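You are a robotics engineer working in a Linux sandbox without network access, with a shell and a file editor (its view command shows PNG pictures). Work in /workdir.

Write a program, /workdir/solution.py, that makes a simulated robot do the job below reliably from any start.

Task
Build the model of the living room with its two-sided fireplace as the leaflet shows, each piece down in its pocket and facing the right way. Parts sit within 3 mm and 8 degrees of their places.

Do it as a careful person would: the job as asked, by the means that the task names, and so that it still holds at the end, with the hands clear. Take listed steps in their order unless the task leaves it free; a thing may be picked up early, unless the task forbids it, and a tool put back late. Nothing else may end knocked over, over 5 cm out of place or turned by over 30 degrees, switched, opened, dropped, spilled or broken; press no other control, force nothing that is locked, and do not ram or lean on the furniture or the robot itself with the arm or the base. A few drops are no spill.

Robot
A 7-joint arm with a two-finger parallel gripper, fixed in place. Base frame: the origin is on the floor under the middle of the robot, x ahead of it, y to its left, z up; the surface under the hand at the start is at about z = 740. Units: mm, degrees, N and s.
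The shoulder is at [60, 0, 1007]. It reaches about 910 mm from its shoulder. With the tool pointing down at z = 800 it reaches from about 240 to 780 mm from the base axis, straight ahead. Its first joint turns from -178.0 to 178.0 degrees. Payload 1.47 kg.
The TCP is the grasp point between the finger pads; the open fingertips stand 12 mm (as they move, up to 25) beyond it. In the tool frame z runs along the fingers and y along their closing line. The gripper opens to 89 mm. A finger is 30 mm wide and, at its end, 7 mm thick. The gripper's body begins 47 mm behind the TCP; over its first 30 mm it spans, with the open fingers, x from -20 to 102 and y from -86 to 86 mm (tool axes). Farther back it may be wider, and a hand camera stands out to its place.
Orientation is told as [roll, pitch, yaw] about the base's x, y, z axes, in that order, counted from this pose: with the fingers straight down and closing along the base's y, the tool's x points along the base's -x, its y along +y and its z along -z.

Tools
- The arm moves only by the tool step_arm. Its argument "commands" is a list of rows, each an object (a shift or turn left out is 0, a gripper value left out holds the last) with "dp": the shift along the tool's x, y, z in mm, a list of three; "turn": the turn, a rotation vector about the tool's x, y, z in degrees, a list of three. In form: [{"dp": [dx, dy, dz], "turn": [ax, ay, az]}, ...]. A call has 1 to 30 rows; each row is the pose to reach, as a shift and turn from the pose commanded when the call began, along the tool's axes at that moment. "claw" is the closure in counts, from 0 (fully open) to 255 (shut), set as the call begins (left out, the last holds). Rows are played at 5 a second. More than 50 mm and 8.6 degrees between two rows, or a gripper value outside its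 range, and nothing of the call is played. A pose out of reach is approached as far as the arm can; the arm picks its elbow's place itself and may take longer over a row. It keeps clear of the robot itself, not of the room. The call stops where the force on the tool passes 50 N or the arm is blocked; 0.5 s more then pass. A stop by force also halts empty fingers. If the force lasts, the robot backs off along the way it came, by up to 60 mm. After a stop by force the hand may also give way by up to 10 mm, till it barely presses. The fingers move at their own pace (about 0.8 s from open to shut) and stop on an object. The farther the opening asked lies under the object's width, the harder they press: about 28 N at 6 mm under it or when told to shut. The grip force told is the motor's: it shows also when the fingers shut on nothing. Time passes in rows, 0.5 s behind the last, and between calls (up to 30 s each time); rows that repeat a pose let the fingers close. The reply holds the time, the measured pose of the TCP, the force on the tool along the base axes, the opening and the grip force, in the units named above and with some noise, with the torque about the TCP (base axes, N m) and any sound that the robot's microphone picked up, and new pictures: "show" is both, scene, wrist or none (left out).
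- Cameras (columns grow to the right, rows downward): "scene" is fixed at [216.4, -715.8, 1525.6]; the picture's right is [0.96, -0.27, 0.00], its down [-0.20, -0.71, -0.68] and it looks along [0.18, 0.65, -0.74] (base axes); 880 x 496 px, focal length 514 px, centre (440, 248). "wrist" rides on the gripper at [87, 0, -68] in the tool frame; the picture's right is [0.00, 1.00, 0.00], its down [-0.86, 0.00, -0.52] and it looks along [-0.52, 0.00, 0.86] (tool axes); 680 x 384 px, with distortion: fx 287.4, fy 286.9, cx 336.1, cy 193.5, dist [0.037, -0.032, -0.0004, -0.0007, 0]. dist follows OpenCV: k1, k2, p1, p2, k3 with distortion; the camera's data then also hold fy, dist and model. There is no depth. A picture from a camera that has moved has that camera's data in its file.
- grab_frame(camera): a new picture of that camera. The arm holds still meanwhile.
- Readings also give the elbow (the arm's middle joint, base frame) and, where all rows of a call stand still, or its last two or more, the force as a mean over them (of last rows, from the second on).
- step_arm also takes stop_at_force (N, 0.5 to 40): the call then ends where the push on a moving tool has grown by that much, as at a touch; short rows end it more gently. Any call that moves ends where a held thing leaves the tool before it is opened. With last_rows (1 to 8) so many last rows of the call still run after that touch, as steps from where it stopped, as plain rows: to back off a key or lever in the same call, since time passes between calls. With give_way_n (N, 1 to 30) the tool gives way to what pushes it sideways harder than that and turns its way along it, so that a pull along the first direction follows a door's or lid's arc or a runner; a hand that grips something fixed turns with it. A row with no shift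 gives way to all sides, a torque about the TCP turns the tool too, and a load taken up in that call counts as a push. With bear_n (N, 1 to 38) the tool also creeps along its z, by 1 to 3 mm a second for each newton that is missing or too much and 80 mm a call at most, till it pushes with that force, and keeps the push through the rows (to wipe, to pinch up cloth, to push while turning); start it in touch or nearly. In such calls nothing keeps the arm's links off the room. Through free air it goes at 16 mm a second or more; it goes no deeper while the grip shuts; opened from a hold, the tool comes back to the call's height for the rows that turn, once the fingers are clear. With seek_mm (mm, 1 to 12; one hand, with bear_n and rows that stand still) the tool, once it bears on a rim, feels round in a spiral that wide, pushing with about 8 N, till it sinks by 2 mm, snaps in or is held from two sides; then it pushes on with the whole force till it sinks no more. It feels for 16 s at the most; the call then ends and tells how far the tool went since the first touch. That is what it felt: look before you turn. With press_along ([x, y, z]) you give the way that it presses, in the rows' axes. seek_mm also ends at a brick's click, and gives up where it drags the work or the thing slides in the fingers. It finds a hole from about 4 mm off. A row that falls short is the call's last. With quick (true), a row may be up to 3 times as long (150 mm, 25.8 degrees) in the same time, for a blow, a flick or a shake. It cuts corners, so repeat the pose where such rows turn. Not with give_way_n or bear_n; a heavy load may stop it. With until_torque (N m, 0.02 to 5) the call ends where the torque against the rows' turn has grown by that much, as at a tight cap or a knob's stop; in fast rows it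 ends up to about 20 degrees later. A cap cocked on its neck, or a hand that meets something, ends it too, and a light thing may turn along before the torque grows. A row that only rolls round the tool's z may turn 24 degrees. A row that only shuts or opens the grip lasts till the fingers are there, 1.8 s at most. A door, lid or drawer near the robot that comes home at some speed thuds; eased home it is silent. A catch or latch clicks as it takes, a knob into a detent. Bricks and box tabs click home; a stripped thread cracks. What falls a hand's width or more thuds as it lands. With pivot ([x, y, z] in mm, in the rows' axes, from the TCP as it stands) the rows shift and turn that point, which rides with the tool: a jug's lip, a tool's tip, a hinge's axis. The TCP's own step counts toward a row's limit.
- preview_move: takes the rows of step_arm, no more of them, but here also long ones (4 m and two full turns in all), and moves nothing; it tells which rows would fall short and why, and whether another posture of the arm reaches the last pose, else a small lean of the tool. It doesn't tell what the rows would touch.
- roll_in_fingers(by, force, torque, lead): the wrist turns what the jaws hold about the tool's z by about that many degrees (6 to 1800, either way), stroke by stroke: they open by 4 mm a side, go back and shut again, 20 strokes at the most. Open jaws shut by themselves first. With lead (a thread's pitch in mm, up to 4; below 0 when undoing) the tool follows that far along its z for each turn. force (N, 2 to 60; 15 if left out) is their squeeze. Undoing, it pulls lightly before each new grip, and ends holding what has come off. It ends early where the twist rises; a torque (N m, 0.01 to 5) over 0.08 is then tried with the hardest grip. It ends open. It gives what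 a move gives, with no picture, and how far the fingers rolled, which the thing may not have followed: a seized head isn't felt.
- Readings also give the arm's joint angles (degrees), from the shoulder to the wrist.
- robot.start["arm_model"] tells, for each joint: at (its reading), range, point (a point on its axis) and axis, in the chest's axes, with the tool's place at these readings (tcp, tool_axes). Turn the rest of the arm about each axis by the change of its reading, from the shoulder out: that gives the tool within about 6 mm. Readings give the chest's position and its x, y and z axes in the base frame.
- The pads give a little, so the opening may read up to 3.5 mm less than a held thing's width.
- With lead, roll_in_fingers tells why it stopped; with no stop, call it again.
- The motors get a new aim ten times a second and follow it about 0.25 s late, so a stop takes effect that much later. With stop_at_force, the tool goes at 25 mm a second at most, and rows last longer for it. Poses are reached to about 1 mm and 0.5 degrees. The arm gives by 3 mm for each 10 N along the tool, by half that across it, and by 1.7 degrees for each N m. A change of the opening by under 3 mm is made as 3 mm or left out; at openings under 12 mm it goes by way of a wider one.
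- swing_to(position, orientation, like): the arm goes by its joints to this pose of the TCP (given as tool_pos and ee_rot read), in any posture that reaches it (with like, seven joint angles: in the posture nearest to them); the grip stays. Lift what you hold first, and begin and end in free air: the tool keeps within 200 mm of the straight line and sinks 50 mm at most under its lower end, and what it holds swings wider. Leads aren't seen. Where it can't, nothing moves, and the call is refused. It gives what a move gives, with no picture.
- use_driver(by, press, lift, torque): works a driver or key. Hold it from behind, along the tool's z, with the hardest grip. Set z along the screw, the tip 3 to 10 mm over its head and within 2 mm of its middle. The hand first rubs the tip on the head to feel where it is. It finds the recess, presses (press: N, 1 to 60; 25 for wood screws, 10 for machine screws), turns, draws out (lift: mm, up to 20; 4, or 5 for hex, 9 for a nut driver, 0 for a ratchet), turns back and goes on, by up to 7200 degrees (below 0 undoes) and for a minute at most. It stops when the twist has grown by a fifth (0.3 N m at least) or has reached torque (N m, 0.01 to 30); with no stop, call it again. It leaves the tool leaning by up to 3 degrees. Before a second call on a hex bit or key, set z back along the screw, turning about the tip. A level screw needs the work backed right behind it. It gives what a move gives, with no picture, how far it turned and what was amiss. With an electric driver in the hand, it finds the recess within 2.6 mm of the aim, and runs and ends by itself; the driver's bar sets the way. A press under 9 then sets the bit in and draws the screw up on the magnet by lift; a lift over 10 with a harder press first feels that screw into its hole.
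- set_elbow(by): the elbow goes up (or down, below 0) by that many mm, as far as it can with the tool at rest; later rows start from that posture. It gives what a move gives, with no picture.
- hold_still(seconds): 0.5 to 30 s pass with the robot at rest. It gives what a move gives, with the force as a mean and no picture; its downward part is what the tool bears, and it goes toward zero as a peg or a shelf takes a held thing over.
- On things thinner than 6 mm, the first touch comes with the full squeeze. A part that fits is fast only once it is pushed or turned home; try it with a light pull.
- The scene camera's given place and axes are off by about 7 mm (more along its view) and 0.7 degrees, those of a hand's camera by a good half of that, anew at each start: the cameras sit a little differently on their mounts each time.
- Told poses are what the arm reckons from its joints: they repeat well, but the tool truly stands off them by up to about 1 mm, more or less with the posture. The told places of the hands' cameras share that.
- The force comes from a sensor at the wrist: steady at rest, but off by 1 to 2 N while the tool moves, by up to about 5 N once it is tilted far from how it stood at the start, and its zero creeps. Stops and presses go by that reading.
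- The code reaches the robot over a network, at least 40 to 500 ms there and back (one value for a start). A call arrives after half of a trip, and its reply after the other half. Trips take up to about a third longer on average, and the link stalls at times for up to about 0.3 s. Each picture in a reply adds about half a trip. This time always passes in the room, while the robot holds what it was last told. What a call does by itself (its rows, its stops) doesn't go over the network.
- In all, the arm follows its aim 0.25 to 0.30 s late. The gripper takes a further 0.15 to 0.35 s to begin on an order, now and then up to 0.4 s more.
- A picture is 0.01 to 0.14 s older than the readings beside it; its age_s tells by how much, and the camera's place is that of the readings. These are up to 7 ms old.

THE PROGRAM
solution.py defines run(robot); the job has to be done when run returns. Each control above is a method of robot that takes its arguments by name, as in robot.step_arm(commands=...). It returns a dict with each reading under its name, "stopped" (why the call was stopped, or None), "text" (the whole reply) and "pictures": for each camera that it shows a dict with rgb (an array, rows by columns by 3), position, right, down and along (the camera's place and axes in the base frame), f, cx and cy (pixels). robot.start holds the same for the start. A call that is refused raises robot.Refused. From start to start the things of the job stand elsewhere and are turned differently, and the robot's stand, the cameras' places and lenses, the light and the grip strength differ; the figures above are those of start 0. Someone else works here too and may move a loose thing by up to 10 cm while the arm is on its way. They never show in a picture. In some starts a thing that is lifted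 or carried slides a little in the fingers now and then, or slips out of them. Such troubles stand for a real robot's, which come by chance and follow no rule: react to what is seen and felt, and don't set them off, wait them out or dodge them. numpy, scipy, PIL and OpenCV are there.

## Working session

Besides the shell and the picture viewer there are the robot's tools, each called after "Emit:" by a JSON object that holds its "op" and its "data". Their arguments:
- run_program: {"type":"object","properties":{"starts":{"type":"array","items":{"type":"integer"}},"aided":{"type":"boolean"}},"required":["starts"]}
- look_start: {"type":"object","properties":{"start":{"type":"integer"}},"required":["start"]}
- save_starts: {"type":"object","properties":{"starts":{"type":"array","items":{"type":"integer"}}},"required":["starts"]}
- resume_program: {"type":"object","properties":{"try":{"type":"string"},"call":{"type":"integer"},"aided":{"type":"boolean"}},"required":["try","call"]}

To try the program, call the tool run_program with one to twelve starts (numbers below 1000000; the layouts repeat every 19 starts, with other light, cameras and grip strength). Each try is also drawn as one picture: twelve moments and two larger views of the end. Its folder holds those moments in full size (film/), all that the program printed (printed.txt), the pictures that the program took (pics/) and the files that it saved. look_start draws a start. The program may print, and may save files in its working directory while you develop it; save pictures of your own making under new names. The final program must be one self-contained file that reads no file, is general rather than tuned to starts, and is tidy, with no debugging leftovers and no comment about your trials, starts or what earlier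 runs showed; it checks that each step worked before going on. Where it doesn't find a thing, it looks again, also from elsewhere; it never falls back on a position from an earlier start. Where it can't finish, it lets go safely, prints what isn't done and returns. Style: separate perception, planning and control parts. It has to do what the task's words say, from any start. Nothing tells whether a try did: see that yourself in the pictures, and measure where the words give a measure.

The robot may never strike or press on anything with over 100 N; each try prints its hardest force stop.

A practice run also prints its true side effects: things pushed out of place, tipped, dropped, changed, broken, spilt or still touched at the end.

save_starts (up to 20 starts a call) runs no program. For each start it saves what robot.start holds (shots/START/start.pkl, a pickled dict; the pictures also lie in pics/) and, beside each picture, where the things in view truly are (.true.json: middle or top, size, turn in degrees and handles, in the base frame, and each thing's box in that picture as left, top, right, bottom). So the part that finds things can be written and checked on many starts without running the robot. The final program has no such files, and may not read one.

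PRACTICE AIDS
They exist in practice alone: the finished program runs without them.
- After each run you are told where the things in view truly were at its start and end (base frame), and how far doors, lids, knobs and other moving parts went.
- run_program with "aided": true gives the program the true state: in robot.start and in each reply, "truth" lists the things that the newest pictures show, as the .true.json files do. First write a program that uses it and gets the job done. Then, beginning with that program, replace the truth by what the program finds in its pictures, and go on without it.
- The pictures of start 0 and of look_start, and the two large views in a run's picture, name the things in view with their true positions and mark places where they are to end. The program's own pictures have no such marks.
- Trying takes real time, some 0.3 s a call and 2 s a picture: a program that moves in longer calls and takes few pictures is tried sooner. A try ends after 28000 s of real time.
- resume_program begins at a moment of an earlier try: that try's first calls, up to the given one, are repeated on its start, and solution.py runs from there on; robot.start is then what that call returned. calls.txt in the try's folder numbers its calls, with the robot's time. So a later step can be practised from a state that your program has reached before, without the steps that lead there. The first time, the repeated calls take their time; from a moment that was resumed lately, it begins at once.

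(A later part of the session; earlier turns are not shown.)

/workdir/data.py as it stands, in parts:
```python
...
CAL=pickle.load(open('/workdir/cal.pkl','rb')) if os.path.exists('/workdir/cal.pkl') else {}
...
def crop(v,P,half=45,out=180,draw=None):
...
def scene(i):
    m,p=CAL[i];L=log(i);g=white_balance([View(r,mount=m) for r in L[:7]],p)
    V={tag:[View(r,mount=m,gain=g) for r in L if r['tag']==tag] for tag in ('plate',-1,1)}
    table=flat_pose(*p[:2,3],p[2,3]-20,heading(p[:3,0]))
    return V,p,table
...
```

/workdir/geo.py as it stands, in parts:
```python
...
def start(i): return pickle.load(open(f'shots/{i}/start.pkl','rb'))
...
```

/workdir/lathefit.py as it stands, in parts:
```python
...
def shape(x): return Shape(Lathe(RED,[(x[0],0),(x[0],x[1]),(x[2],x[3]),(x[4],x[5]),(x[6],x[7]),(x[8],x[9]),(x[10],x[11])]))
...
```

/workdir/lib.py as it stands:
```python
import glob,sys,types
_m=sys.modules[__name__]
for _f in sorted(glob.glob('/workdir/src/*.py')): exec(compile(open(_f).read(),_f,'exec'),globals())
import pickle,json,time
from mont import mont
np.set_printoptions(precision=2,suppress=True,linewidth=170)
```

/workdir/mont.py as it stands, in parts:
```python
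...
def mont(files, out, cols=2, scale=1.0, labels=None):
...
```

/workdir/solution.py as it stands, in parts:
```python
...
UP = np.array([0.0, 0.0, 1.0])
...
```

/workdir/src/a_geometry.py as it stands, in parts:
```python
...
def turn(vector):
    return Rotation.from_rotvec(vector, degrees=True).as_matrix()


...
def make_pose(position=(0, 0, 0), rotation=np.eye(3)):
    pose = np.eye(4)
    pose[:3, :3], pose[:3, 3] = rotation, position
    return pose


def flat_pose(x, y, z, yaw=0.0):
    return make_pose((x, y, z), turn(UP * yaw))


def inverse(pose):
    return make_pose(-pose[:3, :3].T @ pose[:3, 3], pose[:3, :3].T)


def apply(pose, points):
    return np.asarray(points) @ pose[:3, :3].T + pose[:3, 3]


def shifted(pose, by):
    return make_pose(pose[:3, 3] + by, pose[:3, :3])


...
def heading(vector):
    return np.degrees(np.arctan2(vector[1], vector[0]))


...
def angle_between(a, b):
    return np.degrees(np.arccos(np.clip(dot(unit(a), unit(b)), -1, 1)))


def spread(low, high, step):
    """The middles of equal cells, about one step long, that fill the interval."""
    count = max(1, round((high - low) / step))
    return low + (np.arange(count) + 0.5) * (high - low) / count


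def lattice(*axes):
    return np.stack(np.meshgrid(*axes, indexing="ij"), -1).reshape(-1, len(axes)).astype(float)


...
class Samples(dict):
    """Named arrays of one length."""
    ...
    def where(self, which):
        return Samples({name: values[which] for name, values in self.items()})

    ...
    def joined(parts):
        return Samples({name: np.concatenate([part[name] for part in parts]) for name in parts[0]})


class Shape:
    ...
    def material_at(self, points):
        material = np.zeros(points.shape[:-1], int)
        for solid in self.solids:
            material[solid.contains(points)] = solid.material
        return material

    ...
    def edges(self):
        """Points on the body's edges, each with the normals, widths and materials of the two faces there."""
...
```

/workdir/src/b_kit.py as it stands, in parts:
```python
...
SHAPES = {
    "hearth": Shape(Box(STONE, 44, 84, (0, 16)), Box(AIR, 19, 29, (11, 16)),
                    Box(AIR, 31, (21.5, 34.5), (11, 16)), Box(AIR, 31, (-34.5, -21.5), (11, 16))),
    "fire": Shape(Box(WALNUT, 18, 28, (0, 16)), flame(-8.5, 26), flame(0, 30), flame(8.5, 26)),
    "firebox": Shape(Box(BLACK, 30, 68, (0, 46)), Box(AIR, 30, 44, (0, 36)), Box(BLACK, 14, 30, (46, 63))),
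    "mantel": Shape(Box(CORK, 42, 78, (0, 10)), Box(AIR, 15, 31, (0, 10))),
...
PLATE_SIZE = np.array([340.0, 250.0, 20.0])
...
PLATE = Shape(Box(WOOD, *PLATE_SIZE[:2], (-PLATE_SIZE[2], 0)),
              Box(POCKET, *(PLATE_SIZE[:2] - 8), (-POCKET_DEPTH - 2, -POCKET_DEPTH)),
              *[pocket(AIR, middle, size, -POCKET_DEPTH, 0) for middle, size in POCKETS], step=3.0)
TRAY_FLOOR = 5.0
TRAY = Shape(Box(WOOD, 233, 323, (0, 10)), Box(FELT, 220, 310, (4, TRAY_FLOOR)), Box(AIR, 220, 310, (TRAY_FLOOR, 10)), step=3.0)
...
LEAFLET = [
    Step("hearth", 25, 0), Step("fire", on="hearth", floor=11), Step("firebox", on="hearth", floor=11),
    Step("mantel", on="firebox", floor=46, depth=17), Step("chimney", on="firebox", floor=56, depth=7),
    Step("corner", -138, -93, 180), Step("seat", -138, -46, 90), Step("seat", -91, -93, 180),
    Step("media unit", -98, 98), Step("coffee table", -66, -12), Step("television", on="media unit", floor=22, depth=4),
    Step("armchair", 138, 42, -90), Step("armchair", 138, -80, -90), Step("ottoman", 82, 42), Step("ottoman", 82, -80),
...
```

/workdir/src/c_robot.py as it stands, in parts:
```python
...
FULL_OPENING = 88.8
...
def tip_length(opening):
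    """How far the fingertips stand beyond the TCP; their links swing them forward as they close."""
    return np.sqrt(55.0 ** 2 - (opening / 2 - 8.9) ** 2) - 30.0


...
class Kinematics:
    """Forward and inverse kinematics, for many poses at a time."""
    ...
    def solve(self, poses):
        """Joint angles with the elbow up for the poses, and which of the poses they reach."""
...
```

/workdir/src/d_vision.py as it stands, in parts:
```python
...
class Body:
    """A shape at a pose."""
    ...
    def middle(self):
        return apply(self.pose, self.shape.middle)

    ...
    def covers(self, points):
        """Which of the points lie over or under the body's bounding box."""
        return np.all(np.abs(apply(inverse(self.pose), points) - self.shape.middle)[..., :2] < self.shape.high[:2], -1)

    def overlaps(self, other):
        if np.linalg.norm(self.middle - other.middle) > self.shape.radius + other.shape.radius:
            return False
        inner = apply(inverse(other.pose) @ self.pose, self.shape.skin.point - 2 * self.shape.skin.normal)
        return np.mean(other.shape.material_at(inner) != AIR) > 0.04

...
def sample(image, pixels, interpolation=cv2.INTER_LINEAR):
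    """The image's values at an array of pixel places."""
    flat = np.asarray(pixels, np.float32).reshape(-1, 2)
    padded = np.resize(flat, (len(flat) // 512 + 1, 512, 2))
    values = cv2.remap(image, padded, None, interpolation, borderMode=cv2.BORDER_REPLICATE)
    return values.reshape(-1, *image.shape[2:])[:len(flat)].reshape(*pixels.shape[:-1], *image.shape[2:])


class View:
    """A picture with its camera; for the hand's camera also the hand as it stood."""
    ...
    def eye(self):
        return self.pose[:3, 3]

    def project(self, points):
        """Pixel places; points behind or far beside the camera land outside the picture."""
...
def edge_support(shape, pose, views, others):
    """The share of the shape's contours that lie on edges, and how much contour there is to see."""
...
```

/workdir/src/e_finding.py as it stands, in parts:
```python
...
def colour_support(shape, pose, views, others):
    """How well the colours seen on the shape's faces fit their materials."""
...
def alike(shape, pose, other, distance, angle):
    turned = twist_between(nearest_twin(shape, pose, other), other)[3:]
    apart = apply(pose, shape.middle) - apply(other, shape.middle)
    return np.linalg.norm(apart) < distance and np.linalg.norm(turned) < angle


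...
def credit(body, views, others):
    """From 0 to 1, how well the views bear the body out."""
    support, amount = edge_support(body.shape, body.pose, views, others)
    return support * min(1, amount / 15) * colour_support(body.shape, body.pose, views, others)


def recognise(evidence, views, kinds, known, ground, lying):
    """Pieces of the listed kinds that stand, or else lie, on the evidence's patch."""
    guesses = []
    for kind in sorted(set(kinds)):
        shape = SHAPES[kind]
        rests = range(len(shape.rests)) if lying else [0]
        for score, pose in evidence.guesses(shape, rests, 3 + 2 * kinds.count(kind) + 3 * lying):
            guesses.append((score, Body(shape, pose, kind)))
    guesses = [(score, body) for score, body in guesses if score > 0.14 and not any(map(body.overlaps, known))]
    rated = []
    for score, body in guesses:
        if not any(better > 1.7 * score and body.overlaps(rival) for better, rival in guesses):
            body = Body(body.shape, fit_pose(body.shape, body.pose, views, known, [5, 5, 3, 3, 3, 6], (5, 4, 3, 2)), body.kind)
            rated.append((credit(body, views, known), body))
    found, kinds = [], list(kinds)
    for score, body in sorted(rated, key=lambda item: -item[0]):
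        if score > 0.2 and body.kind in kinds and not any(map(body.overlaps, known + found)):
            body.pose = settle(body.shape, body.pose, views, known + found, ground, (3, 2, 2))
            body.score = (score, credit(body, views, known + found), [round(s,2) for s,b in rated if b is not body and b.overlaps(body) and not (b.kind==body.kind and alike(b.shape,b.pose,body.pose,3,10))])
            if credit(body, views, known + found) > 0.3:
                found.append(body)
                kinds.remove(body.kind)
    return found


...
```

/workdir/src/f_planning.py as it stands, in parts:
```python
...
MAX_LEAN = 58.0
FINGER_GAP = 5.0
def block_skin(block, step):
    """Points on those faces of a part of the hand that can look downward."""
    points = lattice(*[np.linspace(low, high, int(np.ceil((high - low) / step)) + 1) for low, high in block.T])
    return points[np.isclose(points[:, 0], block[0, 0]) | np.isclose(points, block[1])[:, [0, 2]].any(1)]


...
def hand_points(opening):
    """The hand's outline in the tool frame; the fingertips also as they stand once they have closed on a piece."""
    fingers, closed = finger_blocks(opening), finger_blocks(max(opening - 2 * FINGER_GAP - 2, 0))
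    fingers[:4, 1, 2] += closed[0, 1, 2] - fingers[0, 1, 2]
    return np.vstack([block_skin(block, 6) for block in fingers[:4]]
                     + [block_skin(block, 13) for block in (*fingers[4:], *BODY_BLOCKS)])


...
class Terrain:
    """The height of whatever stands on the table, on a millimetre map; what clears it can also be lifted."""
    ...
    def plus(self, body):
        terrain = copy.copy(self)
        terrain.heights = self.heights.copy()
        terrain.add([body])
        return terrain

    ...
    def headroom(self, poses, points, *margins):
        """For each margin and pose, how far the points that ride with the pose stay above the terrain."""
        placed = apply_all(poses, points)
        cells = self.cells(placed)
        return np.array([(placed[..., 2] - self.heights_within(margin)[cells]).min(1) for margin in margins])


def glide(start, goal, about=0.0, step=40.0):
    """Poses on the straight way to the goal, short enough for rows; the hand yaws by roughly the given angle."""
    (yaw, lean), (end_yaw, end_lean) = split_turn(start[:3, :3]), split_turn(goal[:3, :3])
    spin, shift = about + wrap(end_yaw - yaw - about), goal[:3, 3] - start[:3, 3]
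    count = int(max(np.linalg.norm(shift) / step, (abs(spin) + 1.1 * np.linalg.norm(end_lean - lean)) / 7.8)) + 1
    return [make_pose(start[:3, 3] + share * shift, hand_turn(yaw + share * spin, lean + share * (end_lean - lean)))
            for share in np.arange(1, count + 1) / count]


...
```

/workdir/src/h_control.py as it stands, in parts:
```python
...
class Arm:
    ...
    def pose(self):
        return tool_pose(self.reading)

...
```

View /workdir/v/a.png

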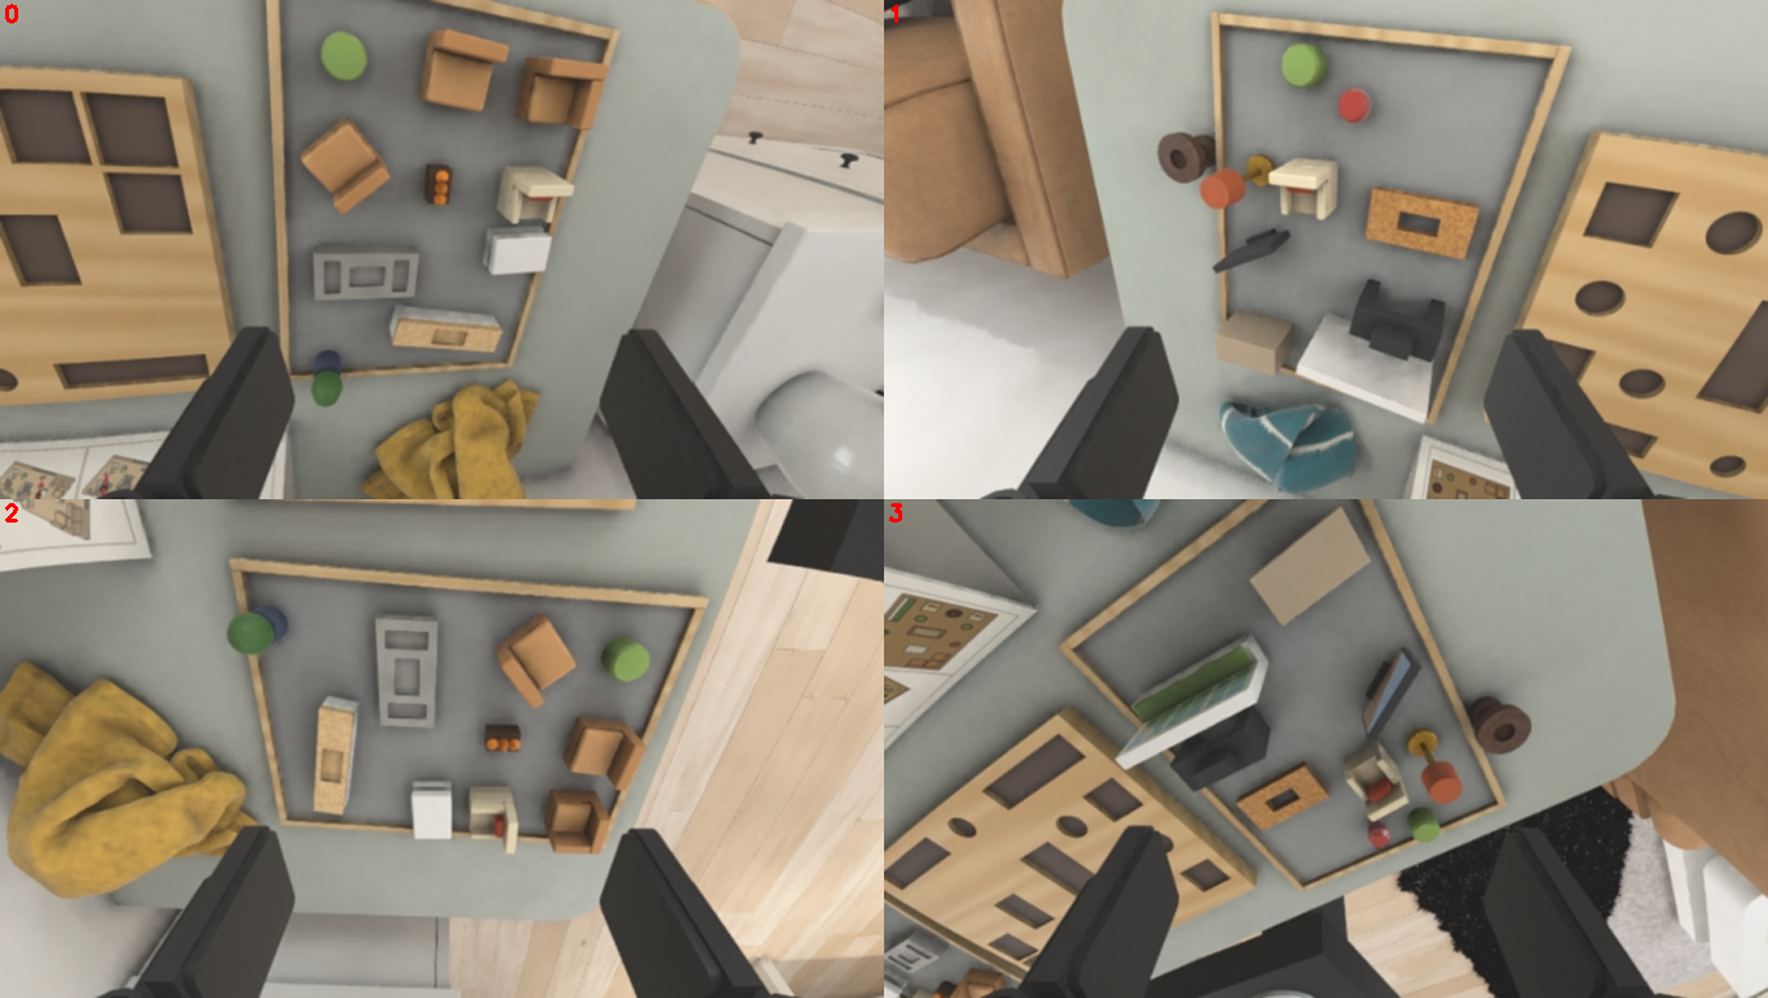

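```bash
cd /workdir; cat > src/g_grasping.py <<'E'
# ======================================================================================
# Planning: how to hold a piece, and by which moves to bring it to its place
# ======================================================================================

PAD_WIDTH, PAD_LENGTH, JAW_DEPTH = 30, 39, 54
NOTHING = -999.0


def thickness_maps(shape, axes):
    """The shape's two outer faces along the middle one of the axes, on a millimetre grid round its middle."""
    half = np.abs(axes.T) @ (shape.high - shape.middle)
    grids = [np.arange(-np.ceil(h) - 1, np.ceil(h) + 1, step) + step / 2 for h, step in zip(half, (1, 0.5, 1))]
    solid = (shape.material_at(shape.middle + lattice(*grids) @ axes.T) != AIR).reshape([len(g) for g in grids])
    faces = [np.where(solid, side * grids[1][:, None] + 0.25, NOTHING).max(1) for side in (1, -1)]
    return np.stack(faces, -1).astype(np.float32), np.array([grids[0][0], grids[2][0]])


def pad_fits(shape, axes, faces, corner, swing):
    """The grasps with the hand swung so far about its closing line, rated by where the pads touch."""
    hand = axes @ turn([0, swing, 0])
    mass, depths = (shape.centre_of_mass - shape.middle) @ hand, (shape.edges.point - shape.middle) @ hand[:, 2]
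    sides, ends = mass[0] + np.arange(-24, 25, 6), np.arange(min(depths.max() - 2, depths.min() + JAW_DEPTH), depths.min() + 3, -2.5)
    tips = lattice(sides, [0], ends)
    pad = lattice(spread(-PAD_WIDTH / 2, PAD_WIDTH / 2, 1), [0], spread(-JAW_DEPTH, 0, 1))
    between = sample(faces, ((tips[:, None] + pad) @ turn([0, swing, 0]).T)[..., [2, 0]] - corner[::-1], cv2.INTER_NEAREST)
    outer = between.max(1)
    touch = (between > outer[:, None] - 0.9).all(-1) & (pad[:, 2] > -PAD_LENGTH)
    width, area = outer.sum(1), np.maximum(touch.sum(1), 1)
    centre = touch @ pad / area[:, None]
    spreads = np.sqrt(np.maximum(touch @ pad ** 2 / area[:, None] - centre ** 2, 0.01))[:, [0, 2]]
    tips[:, 1] = (outer[:, 0] - outer[:, 1]) / 2
    cost = (10 / np.linalg.norm(spreads, axis=1) + 3 / spreads.min(1) + np.linalg.norm((tips + centre - mass) * [1, 0.7, 0.3], axis=1) / 10
            + (centre[:, 0] / 7) ** 2 + (3 / np.minimum(centre[:, 2], -0.5)) ** 2 + (centre[:, 2] / 30) ** 2)
    good = (width > 3) & (width < FULL_OPENING - 2 * FINGER_GAP) & (area > 15) & (cost < 12)
    places = shape.middle + (tips[good] - UP * tip_length(width[good])[:, None]) @ hand.T
    poses = [make_pose(place, hand @ turn(UP * flip)) for place in places for flip in (0, 180)]
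    return Samples(pose=np.reshape(poses, (-1, 4, 4)), width=np.repeat(width[good], 2), cost=np.repeat(cost[good], 2))


@cache
def grasps(shape, from_above):
    """Ways to hold the shape: the tool's pose in its axes, the width held, and a cost for a weak hold."""
    found = []
    for axes in (np.eye(3), turn(UP * 90), turn([90, 0, 0]))[:3 - from_above]:
        if shape.folds or abs(axes[0, 1]) < 0.5:
            faces, corner = thickness_maps(shape, axes)
            found += [pad_fits(shape, axes, faces, corner, swing) for swing in (range(135, 226, 15) if from_above else range(0, 360, 15))]
    return Samples.joined(found)


def twins(shape, pose):
    """The poses in which the shape looks the same; for a round one, some of them."""
    if shape.folds:
        return np.array([pose @ flat_pose(0, 0, 0, 360 / shape.folds * i) for i in range(shape.folds)])
    if abs(pose[2, 2]) < 0.9:
        return np.array([pose @ flat_pose(0, 0, 0, heading(pose[2, :2]))])
    return np.array([pose @ flat_pose(0, 0, 0, spin) for spin in range(0, 360, 18)])


def opening_for(width):
    return min(2 * round(width / 2 + FINGER_GAP), FULL_OPENING)


def lean_cost(tools):
    return (angle_between(tools[..., :3, 2], -UP) / 32) ** 2


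@dataclass
class Transfer:
    """One move of a piece: the tool's pose in its axes, the width held, and its poses before and after."""

    grasp: np.ndarray
    width: float
    source: np.ndarray
    target: np.ndarray
    cost: float


class GraspPlanner:
    """Chooses the grasps that bring one piece to a pose, setting it down in between if need be."""

    def __init__(self, kinematics, camera, terrain, shape):
        self.kinematics, self.camera, self.terrain, self.shape = kinematics, camera, terrain, shape

    def room_costs(self, pose, tools, widths):
        """What speaks against the hand at each of these poses, round the piece at its pose, for lack of room."""
        costs, openings = np.empty(len(tools)), np.array([opening_for(width) for width in widths])
        for opening in np.unique(openings):
            points, these = hand_points(opening), np.flatnonzero(openings == opening)
            for rows in np.array_split(these, len(these) // 200 + 1):
                room = self.terrain.headroom(tools[rows], points, 2, 4, 7, 12)
                tight = [2, 0.8, 0.3] @ (room[1:] < 1.5) + 1.5 * np.exp((1.5 - room[0].clip(0)) / 2)
                costs[rows] = np.where(room[0] > 1.5, tight, np.inf)
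        eyes = (tools @ self.camera)[:, :3, 3]
        sights = eyes[:, None] + (apply(pose, self.shape.middle) - eyes)[:, None] * np.linspace(0.1, 0.9, 17)[:, None]
        return costs + 2 * (sights[..., 2] < self.terrain.heights[self.terrain.cells(sights)]).any(1)

    def reach_costs(self, tools):
        """What speaks against the arm's posture at these poses and above them."""
        _, kinds, kind_of = np.unique(np.round(tools[:, :3] * [20, 20, 20, 0.08]), True, True, axis=0)
        joints, reached = self.kinematics.solve(tools[kinds])
        reached &= self.kinematics.solve([shifted(tool, 90 * UP) for tool in tools[kinds]])[1]
        wrist = np.abs(joints[:, 6])
        return np.where(reached & (wrist < 162), (wrist / 160) ** 6 + 2 * (42 / joints[:, 3]) ** 6, np.inf)[kind_of.ravel()]

    def rate(self, pose, options):
        """For each grasp, its least cost with the piece so placed, and the twin of the pose that gives it."""
        poses = twins(self.shape, pose)
        tools = poses[:, None] @ options.pose
        usable = (np.abs(tools[..., 2, 1]) < 0.3) & (angle_between(tools[..., :3, 2], -UP) < MAX_LEAN + 5)
        costs = np.where(usable, lean_cost(tools), np.inf)
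        if usable.any():
            costs[usable] += self.room_costs(pose, tools[usable], np.broadcast_to(options.width, usable.shape)[usable])
        usable = np.isfinite(costs)
        if usable.any():
            costs[usable] += self.reach_costs(tools[usable])
        return Samples(cost=costs.min(0), pose=poses[costs.argmin(0)])

    @staticmethod
    def link(options, source, target):
        costs = options.cost + source.cost + target.cost
        best = costs.argmin()
        return Transfer(options.pose[best], options.width[best], source.pose[best], target.pose[best], costs[best])

    def options(self, *poses):
        return grasps(self.shape, all(pose[2, 2] > 0.9 for pose in poses))

    def direct(self, source, target):
        """The cheapest single transfer; its cost is infinite if there is none."""
        options = self.options(source, target)
        bound = options.cost + sum(lean_cost(twins(self.shape, pose)[0] @ options.pose) for pose in (source, target))
        order, found = np.argsort(bound), []
        for first in range(0, len(order), 80):
            if found and min(transfer.cost for transfer in found) < bound[order[first]] + 1:
                break
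            some = options.where(order[first:first + 80])
            found.append(self.link(some, self.rate(source, some), self.rate(target, some)))
        return min(found, key=lambda transfer: transfer.cost)

    def plan(self, source, target, parking):
        """The first transfer of the cheapest chain from source to target, and the cost of the chain."""
        best = self.direct(source, target)
        first, total = best, best.cost
        for rests in (self.shape.rests[:1], self.shape.rests):
            if total < (14 if len(rests) == 1 else np.inf):
                break
            stops = [pose for rest in rests for pose in parking(rest)]
            options = self.options(source, target, *stops)
            options = options.where(options.cost < options.cost.min() + 6)
            start, goal, *stops = [self.rate(pose, options) for pose in (source, target, *stops)]
            onward = np.array([self.link(options, stop, goal).cost + 3 for stop in stops])
            hops = np.array([[(options.cost + a.cost + b.cost).min() + 3 for b in stops] for a in stops])
            for _ in range(2):
                onward = np.minimum(onward, (hops + onward).min(1))
            for stop, remainder in zip(stops, onward):
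                transfer = self.link(options, start, stop)
                if transfer.cost + remainder < total:
                    first, total = transfer, transfer.cost + remainder
        return first, total


E
cat > src/f0_workplace.py <<'E'
E
rm src/f0_workplace.py
cat >> src/e_finding.py <<'E'
@dataclass
class Workplace:
    """What is known of the table: the plate, the trays, the loose pieces and those that are built in."""

    table: np.ndarray
    plate: Body
    trays: list = field(default_factory=list)
    loose: list = field(default_factory=list)
    built: dict = field(default_factory=dict)

    def bodies(self, *without):
        return [body for body in (self.plate, *self.trays, *self.loose, *self.built.values()) if body not in without]

    def pieces(self, *without):
        return self.bodies(self.plate, *self.trays, *without)

    def ground(self, points):
        in_tray = np.any([np.zeros(points.shape[:-1]), *(tray.covers(points) for tray in self.trays)], 0)
        return self.table[2, 3] + np.maximum(PLATE_SIZE[2] * self.plate.covers(points), TRAY_FLOOR * in_tray)

    def support(self, step):
        return next((body for body in self.built.values() if body.kind == step.on), self.plate)

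    def place(self, step):
        return self.support(step).pose @ step.place

    def missing(self):
        """The kinds of the pieces whose whereabouts are unknown."""
        kinds = [step.kind for step in LEAFLET]
        for body in self.pieces():
            kinds.remove(body.kind)
        return kinds


E
python3 - <<'E'
s=open('/workdir/src/f_planning.py').read()
s=s.replace('''def glide(start''','''def parking_spots(workplace, terrain, shape, count):
    """Level, free places for the shape, with as much room round them as can be had and well within reach."""
    places = apply(workplace.table, lattice(np.arange(-520, 521, 8), np.arange(-165, 141, 8), [0]))
    places[:, 2] = workplace.ground(places)
    raised = lambda height: ndimage.distance_transform_edt(terrain.heights[::2, ::2] < height) * 2
    cells = tuple(np.array(terrain.cells(places)) // 2)
    low = ndimage.distance_transform_edt(np.abs(cv2.Laplacian(terrain.heights[::2, ::2], -1)) < 2)[cells] * 2
    tall = raised(workplace.table[2, 3] + 22)[cells]
    merit = np.minimum(low - shape.radius, 25) + 0.5 * np.minimum(tall, 150) - 0.15 * np.abs(np.linalg.norm(places[:, :2], axis=1) - 500)
    merit[(low < shape.radius + 4) | workplace.plate.covers(places) | (terrain.heights[terrain.cells(places)] > places[:, 2] + 2)] = -np.inf
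    spots = []
    while len(spots) < count and np.isfinite(merit.max()):
        spots.append(places[merit.argmax()])
        merit[np.linalg.norm(places - spots[-1], axis=1) < 150] = -np.inf
    return spots


def glide(start''')
open('/workdir/src/f_planning.py','w').write(s)
E
cat > t.py <<'E'
from data import *
for n,s in SHAPES.items():
    t=time.time();g=grasps(s,True);up=g.pose[:,2,2]<-.99;o=g.where(up);k=np.argsort(o.cost)
    print(n,g.count,up.sum(),round(time.time()-t,1),end=' ')
    for w in np.unique(o.width):
        j=k[o.width[k]==w][0];print('| w',w,'c',o.cost[j].round(1),'tip',apply(o.pose[j],[0,0,tip_length(w)]).round(),end=' ')
    print()
print(len(hand_points(50)))
E
python3 t.py; cat geo.py | head -20
```

```text
hearth 1542 90 0.3 | w 44.0 c 2.1 tip [0. 0. 2.] 
fire 1488 152 0.2 | w 18.0 c 2.1 tip [0. 0. 2.] | w 28.0 c 2.5 tip [0. 0. 2.] 
firebox 4432 672 0.5 | w 14.0 c 2.6 tip [-0. -0. 46.] | w 30.0 c 2.6 tip [ 0.  0. 32.] | w 68.0 c 1.5 tip [ 0.  0. 16.] 
mantel 2168 104 0.2 | w 42.0 c 3.0 tip [0. 0. 2.] | w 78.0 c 3.0 tip [0. 0. 2.] 
chimney 4572 608 0.4 | w 32.0 c 1.5 tip [0. 0. 4.] | w 64.0 c 1.5 tip [0. 0. 4.] 
corner 4192 520 0.4 | w 10.0 c 3.1 tip [-4. 16. 25.] | w 42.0 c 1.6 tip [0. 2. 2.] 
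seat 3888 464 0.4 | w 10.0 c 2.9 tip [-0. 16. 25.] | w 42.0 c 1.6 tip [0. 2. 2.] 
coffee table 3052 284 0.3 | w 36.0 c 1.6 tip [0. 0. 2.] | w 52.0 c 1.6 tip [0. 0. 2.] 
media unit 1714 162 0.3 | w 26.0 c 1.6 tip [0. 0. 2.] 
television 3424 448 0.4 | w 7.0 c 1.5 tip [ 0.  0. 10.] | w 64.0 c 3.2 tip [0. 0. 7.] 
armchair 4154 578 0.4 | w 9.0 c 3.7 tip [-0. 14. 42.] | w 16.0 c 5.2 tip [-0. 11. 34.] | w 36.0 c 1.5 tip [0. 3. 2.] | w 38.0 c 1.7 tip [0. 0. 2.] 
ottoman 706 90 0.1 | w 26.0 c 9.8 tip [18.  0.  2.] | w 27.0 c 3.2 tip [0. 0. 2.] 
pedestal 1248 192 0.2 | w 39.0 c 10.2 tip [18.  0. 24.] | w 40.0 c 4.0 tip [ 0.  0. 24.] 
vase 568 76 0.1 | w 20.0 c 4.6 tip [-0.  0.  7.] 
window 2236 360 0.5 | w 10.0 c 2.1 tip [ 0.  8. 25.] 
lamp 1478 206 0.2 | w 23.0 c 9.5 tip [-0.  0. 70.] | w 24.0 c 4.9 tip [-0.  0. 62.] | w 25.0 c 5.0 tip [-0.  0. 58.] | w 26.0 c 5.4 tip [-0.  0. 50.] 
plant 1058 136 0.2 | w 27.0 c 7.5 tip [-0.  0. 24.] 
984
import numpy as np, pickle, json, cv2
def ray(c,u,v):
    if 'dist' in c:
        K=np.array([[c['f'],0,c['cx']],[0,c['fy'],c['cy']],[0,0,1]])
        x,y=cv2.undistortPoints(np.array([[[u,v]]],float),K,np.array(c['dist'],float))[0,0]
    else: x,y=(u-c['cx'])/c['f'],(v-c['cy'])/c['f']
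    return x*np.array(c['right'])+y*np.array(c['down'])+np.array(c['along'])
def hit(c,u,v,z):
    d=ray(c,u,v);p=np.array(c['position']);return p+d*(z-p[2])/d[2]
def tri(obs):
    A=np.zeros((3,3));b=np.zeros(3)
    for c,u,v in obs:
        d=ray(c,u,v);d/=np.linalg.norm(d);M=np.eye(3)-np.outer(d,d);A+=M;b+=M@np.array(c['position'])
    return np.linalg.solve(A,b)
def start(i): return pickle.load(open(f'shots/{i}/start.pkl','rb'))
def proj(c,P):
    d=np.asarray(P,float)-c['position'];z=d@c['along'];x=d@c['right']/z;y=d@c['down']/z
    if 'dist' in c:
        k1,k2,p1,p2,k3=c['dist'];r=x*x+y*y;s=1+k1*r+k2*r*r
        x,y=x*s+2*p1*x*y+p2*(r+2*x*x),y*s+p1*(r+2*y*y)+2*p2*x*y
```

```bash
cd /workdir; python3 - <<'E'
s=open('src/g_grasping.py').read()
s=s.replace('''        costs, openings = np.empty(len(tools)), np.array([opening_for(width) for width in widths])
''','''        costs, openings = np.empty(len(tools)), np.array([opening_for(width) for width in widths])
        with_piece = self.terrain.plus(Body(self.shape, pose))
''')
s=s.replace('''np.where(room[0] > 1.5, tight, np.inf)''','''np.where(with_piece.headroom(tools[rows], points, 2)[0] > 1.5, tight, np.inf)''')
s=s.replace('''        self.kinematics, self.camera, self.terrain, self.shape = kinematics, camera, terrain, shape
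''','''        self.kinematics, self.camera, self.terrain, self.shape = kinematics, camera, terrain, shape
''')
open('src/g_grasping.py','w').write(s)
s=open('src/f_planning.py').read()
s=s.replace("block_skin(block, 13)","block_skin(block, 10)")
open('src/f_planning.py','w').write(s)
E
cat > plan_test.py <<'E'
from data import *
import geo,sys
R=found()
for i in map(int,sys.argv[1:]):
    st=geo.start(i);kin=Kinematics(st);v=View(st);cam=inverse(v.tool)@v.told
    m,p=CAL[i];table=flat_pose(*p[:2,3],p[2,3]-20,heading(p[:3,0]))
    W=Workplace(table,Body(PLATE,p,'plate'),[Body(TRAY,q,'tray') for q in R[i][1]],[Body(SHAPES[k],q,k) for k,q in R[i][0]])
    t=time.time();out=[]
    for step in LEAFLET:
        for hop in range(4):
            opts=[]
            for b in [b for b in W.loose if b.kind==step.kind]:
                T=Terrain(table,W.bodies(b));G=GraspPlanner(kin,cam,T,b.shape)
                def parking(rest):
                    yaws=range(0,360,90) if (b.shape.folds or rest[2,2]<.9) else [0]
                    return [flat_pose(*s,y+heading(s)+45*(k%2))@rest for k,s in enumerate(parking_spots(W,T,b.shape,2)) for y in yaws]
                tr,total=G.plan(b.pose,W.place(step),parking);opts.append((total,len(opts),b,tr))
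            total,_,b,tr=min(opts)
            tool=tr.source@tr.grasp
            if total>8.5 or hop: out.append(f"{step.kind}:{total:.1f}/{tr.cost:.1f} w{tr.width:.0f} lean{angle_between(tool[:3,2],-UP):.0f} tip{apply(tr.grasp,[0,0,tip_length(tr.width)]).round()}")
            if not np.isfinite(total): b.pose=W.place(step);break
            b.pose=tr.target
            if alike(b.shape,b.pose,W.place(step),1,1): break
        W.loose.remove(b);W.built[step]=b
    print(i,round(time.time()-t),'; '.join(out),flush=True)
E
(timeout 550 python3 plan_test.py 0 1 2 3 > o1 2>&1 &) ; timeout 550 python3 plan_test.py 4 5 17 > o2 2>&1; sleep 20; cat o1 o2
```

```text
0 15 
1 41 fire:12.1/12.1 w18 lean15 tip[ -0. -18.  11.]; media unit:inf/inf w26 lean0 tip[0. 0. 2.]
4 15 
5 9 
17 15 media unit:14.6/14.6 w26 lean45 tip[32.  0. 19.]
```

```bash
cd /workdir; python3 - <<'E'
s=open('src/e_finding.py').read()
s=s.replace('''            body.score = (score, credit(body, views, known + found), [round(s,2) for s,b in rated if b is not body and b.overlaps(body) and not (b.kind==body.kind and alike(b.shape,b.pose,body.pose,3,10))])
            if credit(body, views, known + found) > 0.3:''','''            body.score = (score, credit(body, views, known + found), [round(s,2) for s,b in rated if b is not body and b.overlaps(body) and not (b.kind==body.kind and alike(b.shape,b.pose,body.pose,3,10))])  # DEBUG
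            if credit(body, views, known + found) > (0.3 if lying else 0.45):''')
open('src/e_finding.py','w').write(s)
E
(python3 det.py d1.pkl 0 1 2 3 4 5 6 7 8 9 > o1 2>&1 &) ; python3 det.py d2.pkl 10 11 12 13 14 15 16 17 18 > o2 2>&1; sleep 25; cat o1 o2
```

```text
0 missing [] 19
   ottoman 0.78 0.78 riv 0 tilt 0.0 [ 0.5 -1.4  0.  -0.   0.  -0. ]
   seat 0.76 0.76 riv 0.56 tilt 0.0 [ 0.5 -1.4 -0.2 -0.  -0.   0.7]
   corner 0.71 0.73 riv 0.61 tilt 0.0 [-0.2 -1.5 -0.2 -0.  -0.   0.6]
   ottoman 0.77 0.77 riv 0 tilt 0.0 [-0.2 -1.5 -0.2  0.   0.  -0. ]
   vase 0.45 0.44 riv 0.32 tilt 0.0 
1 missing [] 13
   corner 0.73 0.73 riv 0.65 tilt 0.0 
   fire 0.47 0.46 riv 0 tilt 0.0 
   vase 0.47 0.47 riv 0 tilt 0.0 
2 missing [] 14
   seat 0.77 0.77 riv 0.61 tilt 0.0 [-0.8 -1.4 -0.2 -0.  -0.   0.1]
   corner 0.74 0.74 riv 0.64 tilt 0.0 
   vase 0.48 0.47 riv 0 tilt 0.0 
3 missing [] 14
   hearth 0.77 0.76 riv 0 tilt 0.0 [-1.7 -1.  -1.2 -0.   0.  -1.2]
   ottoman 0.74 0.73 riv 0 tilt 0.0 [-4.3  1.4 -0.7 -0.   0.   0. ]
   seat 0.69 0.68 riv 0.53 tilt 0.0 [-3.2  2.1 -0.9  0.  -0.  -1. ]
   seat 0.67 0.66 riv 0.51 tilt 0.0 [-2.9 -0.5 -1.   0.  -0.  -1.4]
   armchair 0.63 0.63 riv 0 tilt 0.0 [-1.   1.6 -0.5  0.   0.  -1. ]
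   corner 0.62 0.63 riv 0.56 tilt 0.0 [-2.4  2.8 -0.7  0.   0.  -0.9]
   fire 0.45 0.45 riv 0 tilt 0.0 [-1.4  0.4 -0.8 -0.  -0.  -1.1]
   chimney 0.77 0.77 riv 0 tilt 0.0 [ 1.6 -0.8 -0.6  0.  -0.  -1. ]
   mantel 0.76 0.76 riv 0 tilt 0.0 [ 0.5  0.6 -0.7  0.   0.  -1.3]
   ottoman 0.71 0.70 riv 0 tilt 0.0 [ 1.   2.5 -0.6  0.  -0.   0. ]
   armchair 0.66 0.65 riv 0.26 tilt 0.0 [-2.8  1.8 -0.9 -0.   0.  -0.7]
   pedestal 0.65 0.65 riv 0 tilt 0.0 [-0.4  2.1 -0.8  0.   0.  -0. ]
   firebox 0.61 0.59 riv 0 tilt 0.0 [-0.4  2.8 -1.1  0.  -0.  -0.5]
   television 0.57 0.60 riv 0.35 tilt 5.4 [ 1.1  0.7  2.2  5.1 -2.  -0.9]
   vase 0.52 0.50 riv 0.37 tilt 83.0 
4 missing [] 15
   corner 0.69 0.69 riv 0.59 tilt 0.0 
   fire 0.47 0.47 riv 0 tilt 0.0 
   vase 0.42 0.41 riv 0.31 tilt 0.0 
5 missing [] 15
   seat 0.77 0.76 riv 0.6 tilt 0.0 [-0.6 -1.3 -0.6  0.  -0.   0.4]
   corner 0.71 0.73 riv 0.63 tilt 0.0 
   fire 0.55 0.55 riv 0 tilt 0.0 [-0.2 -1.3 -0.8 -0.  -0.   0.3]
   vase 0.46 0.45 riv 0.34 tilt 0.0 
6 missing [] 14
   hearth 0.88 0.88 riv 0 tilt 0.0 [-0.6 -0.2 -1.4 -0.  -0.   0.4]
   corner 0.73 0.72 riv 0.67 tilt 0.0 [-0.2 -1.1 -1.8 -0.  -0.   0.2]
   firebox 0.61 0.61 riv 0 tilt 0.0 [-0.5  0.2 -1.8  0.  -0.   0.4]
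   vase 0.45 0.45 riv 0.32 tilt 0.0 
7 missing [] 13
   corner 0.72 0.72 riv 0.63 tilt 0.0 
   vase 0.50 0.50 riv 0 tilt 0.0 
8 missing [] 9
   corner 0.65 0.67 riv 0.56 tilt 0.0 
   fire 0.47 0.47 riv 0 tilt 0.0 
   vase 0.44 0.44 riv 0.3 tilt 0.0 
9 missing [] 8
   corner 0.74 0.74 riv 0.67 tilt 0.0 
   television 0.71 0.70 riv 0.43 tilt 0.0 [ 0.2  1.4 -0.4 -0.  -0.   0.5]
   ottoman 0.62 0.74 riv 0 tilt 0.0 [-0.2 -1.5  0.2 -0.   0.   0. ]
10 missing [] 20
   seat 0.77 0.77 riv 0.57 tilt 0.0 [-1.6 -0.3 -0.  -0.   0.  -0.6]
   corner 0.72 0.73 riv 0.62 tilt 0.0 
   fire 0.56 0.56 riv 0 tilt 0.0 [-1.5  0.3 -0.3  0.  -0.  -0.2]
   ottoman 0.80 0.79 riv 0 tilt 0.0 [ 0.2  1.5 -0.2  0.   0.   0. ]
   vase 0.46 0.45 riv 0.32 tilt 0.0 
11 missing [] 14
   corner 0.74 0.75 riv 0.65 tilt 0.0 
   window 0.80 0.80 riv 0.14 tilt 0.9 
   firebox 0.73 0.73 riv 0 tilt 5.1 [-1.3  1.8  2.4  4.7  1.9  0.3]
   vase 0.49 0.49 riv 0 tilt 0.0 
12 missing ['vase'] 14
   corner 0.73 0.73 riv 0.63 tilt 0.0 
   fire 0.51 0.50 riv 0 tilt 0.0 
   firebox 0.66 0.65 riv 0 tilt 0.0 [-0.1 -0.4 -1.3  0.  -0.   0.2]
13 missing [] 14
   corner 0.65 0.68 riv 0.54 tilt 0.0 
   vase 0.46 0.46 riv 0 tilt 0.0 
   fire 0.42 0.43 riv 0.26 tilt 0.0 
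14 missing [] 13
   corner 0.75 0.75 riv 0.66 tilt 0.0 
15 missing [] 13
   hearth 0.91 0.91 riv 0.09 tilt 0.0 [-0.7  0.  -2.  -0.  -0.   0.4]
   media unit 0.89 0.89 riv 0 tilt 0.0 [-0.2 -0.7 -1.8  0.   0.  -0.4]
   coffee table 0.86 0.85 riv 0 tilt 0.0 [-0.8 -0.1 -2.1 -0.  -0.  -0.5]
   seat 0.79 0.79 riv 0.58 tilt 0.0 [-0.3 -0.1 -1.4 -0.  -0.  -0.6]
   seat 0.77 0.76 riv 0.59 tilt 0.0 [-0.8 -1.  -1.5 -0.  -0.  -0.5]
   armchair 0.74 0.74 riv 0 tilt 0.0 [-0.3 -0.5 -1.5  0.   0.  -0.1]
   corner 0.73 0.77 riv 0.63 tilt 0.0 [-0.9 -0.1 -1.5  0.   0.   0.3]
   fire 0.58 0.58 riv 0 tilt 0.0 [-0.8 -0.9 -1.7  0.  -0.  -0.2]
   chimney 0.83 0.83 riv 0 tilt 0.0 [-0.4 -0.6 -1.8  0.  -0.   0.4]
   mantel 0.82 0.82 riv 0 tilt 0.0 [-0.7 -0.5 -1.4  0.  -0.  -0.2]
   television 0.73 0.73 riv 0.47 tilt 0.0 [-0.1  0.1 -2.1 -0.   0.   0.4]
   firebox 0.68 0.68 riv 0 tilt 0.0 [-0.1 -0.6 -1.8  0.  -0.   0.4]
   vase 0.44 0.43 riv 0.32 tilt 0.0 
16 missing [] 12
   corner 0.75 0.75 riv 0.68 tilt 0.0 
   vase 0.47 0.48 riv 0 tilt 0.0 
17 missing [] 14
   corner 0.72 0.73 riv 0.63 tilt 0.0 
   fire 0.49 0.50 riv 0 tilt 0.0 
   firebox 0.51 0.51 riv 0 tilt 5.3 [ 0.5 -1.9  1.9 -5.2 -1.3  0.1]
   vase 0.58 0.56 riv 0.38 tilt 83.0 
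18 missing [] 9
   corner 0.74 0.74 riv 0.64 tilt 0.0 
   vase 0.50 0.49 riv 0 tilt 0.0 
```

```bash
cd /workdir; cat > t.py <<'E'
from data import *
R=found();ims=[]
for kind,ii in (('vase',(0,4,15)),('fire',(1,13)),('corner',(0,))):
  for i in ii:
    V,p,table=scene(i)
    B=[Body(SHAPES[k],q,k) for k,q in R[i][0]];b=[x for x in B if x.kind==kind][0];o=[x for x in B if x is not b]
    side=np.sign(apply(inverse(table),b.middle)[0]);vs=V[int(side)]
    print(kind,i,edge_support(b.shape,b.pose,vs,o),colour_support(b.shape,b.pose,vs,o),[sample(v.image,v.project(b.middle[None]))[0] for v in vs[:3]])
    ims+=[crop(v,b.middle,b.shape.radius*1.2,200,[(b,(0,255,0))] if k%2 else None) for k,v in enumerate(vs)]
mont(ims,'v/a.png',7)
E
python3 t.py
```

```text
vase 0 (np.float64(0.7623673816530911), np.float64(236.90835310381703)) 0.5722229739091913 [array([150.84,  76.54,  71.98], dtype=float32), array([104.37,  60.87,  58.28], dtype=float32), array([114.24,  67.86,  64.77], dtype=float32)]
vase 4 (np.float64(0.7521748562851256), np.float64(244.93730168926604)) 0.5473616759956004 [array([170.75,  68.78,  62.67], dtype=float32), array([123.38,  64.65,  60.53], dtype=float32), array([110.25,  61.59,  58.06], dtype=float32)]
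vase 15 (np.float64(0.7472393826958302), np.float64(233.3912146510157)) 0.5813410033347292 [array([131.94,  68.08,  62.38], dtype=float32), array([114.31,  63.38,  57.51], dtype=float32), array([111.01,  63.46,  58.41], dtype=float32)]
fire 1 (np.float64(0.7384116283058262), np.float64(304.23279873338606)) 0.6217047388961814 [array([150.75,  87.8 ,  40.25], dtype=float32), array([138.4 ,  84.36,  44.96], dtype=float32), array([122.27,  73.2 ,  39.15], dtype=float32)]
fire 13 (np.float64(0.6670423451125583), np.float64(298.4948733767727)) 0.6440569734187482 [array([143.61,  86.22,  40.98], dtype=float32), array([158.73,  92.2 ,  40.51], dtype=float32), array([125.  ,  68.04,  31.37], dtype=float32)]
corner 0 (np.float64(0.873041497435897), np.float64(588.7448252066017)) 0.8309516891016893 [array([132.8 ,  99.08,  67.42], dtype=float32), array([134.62, 101.03,  69.09], dtype=float32), array([133.83, 100.94,  67.76], dtype=float32)]
```

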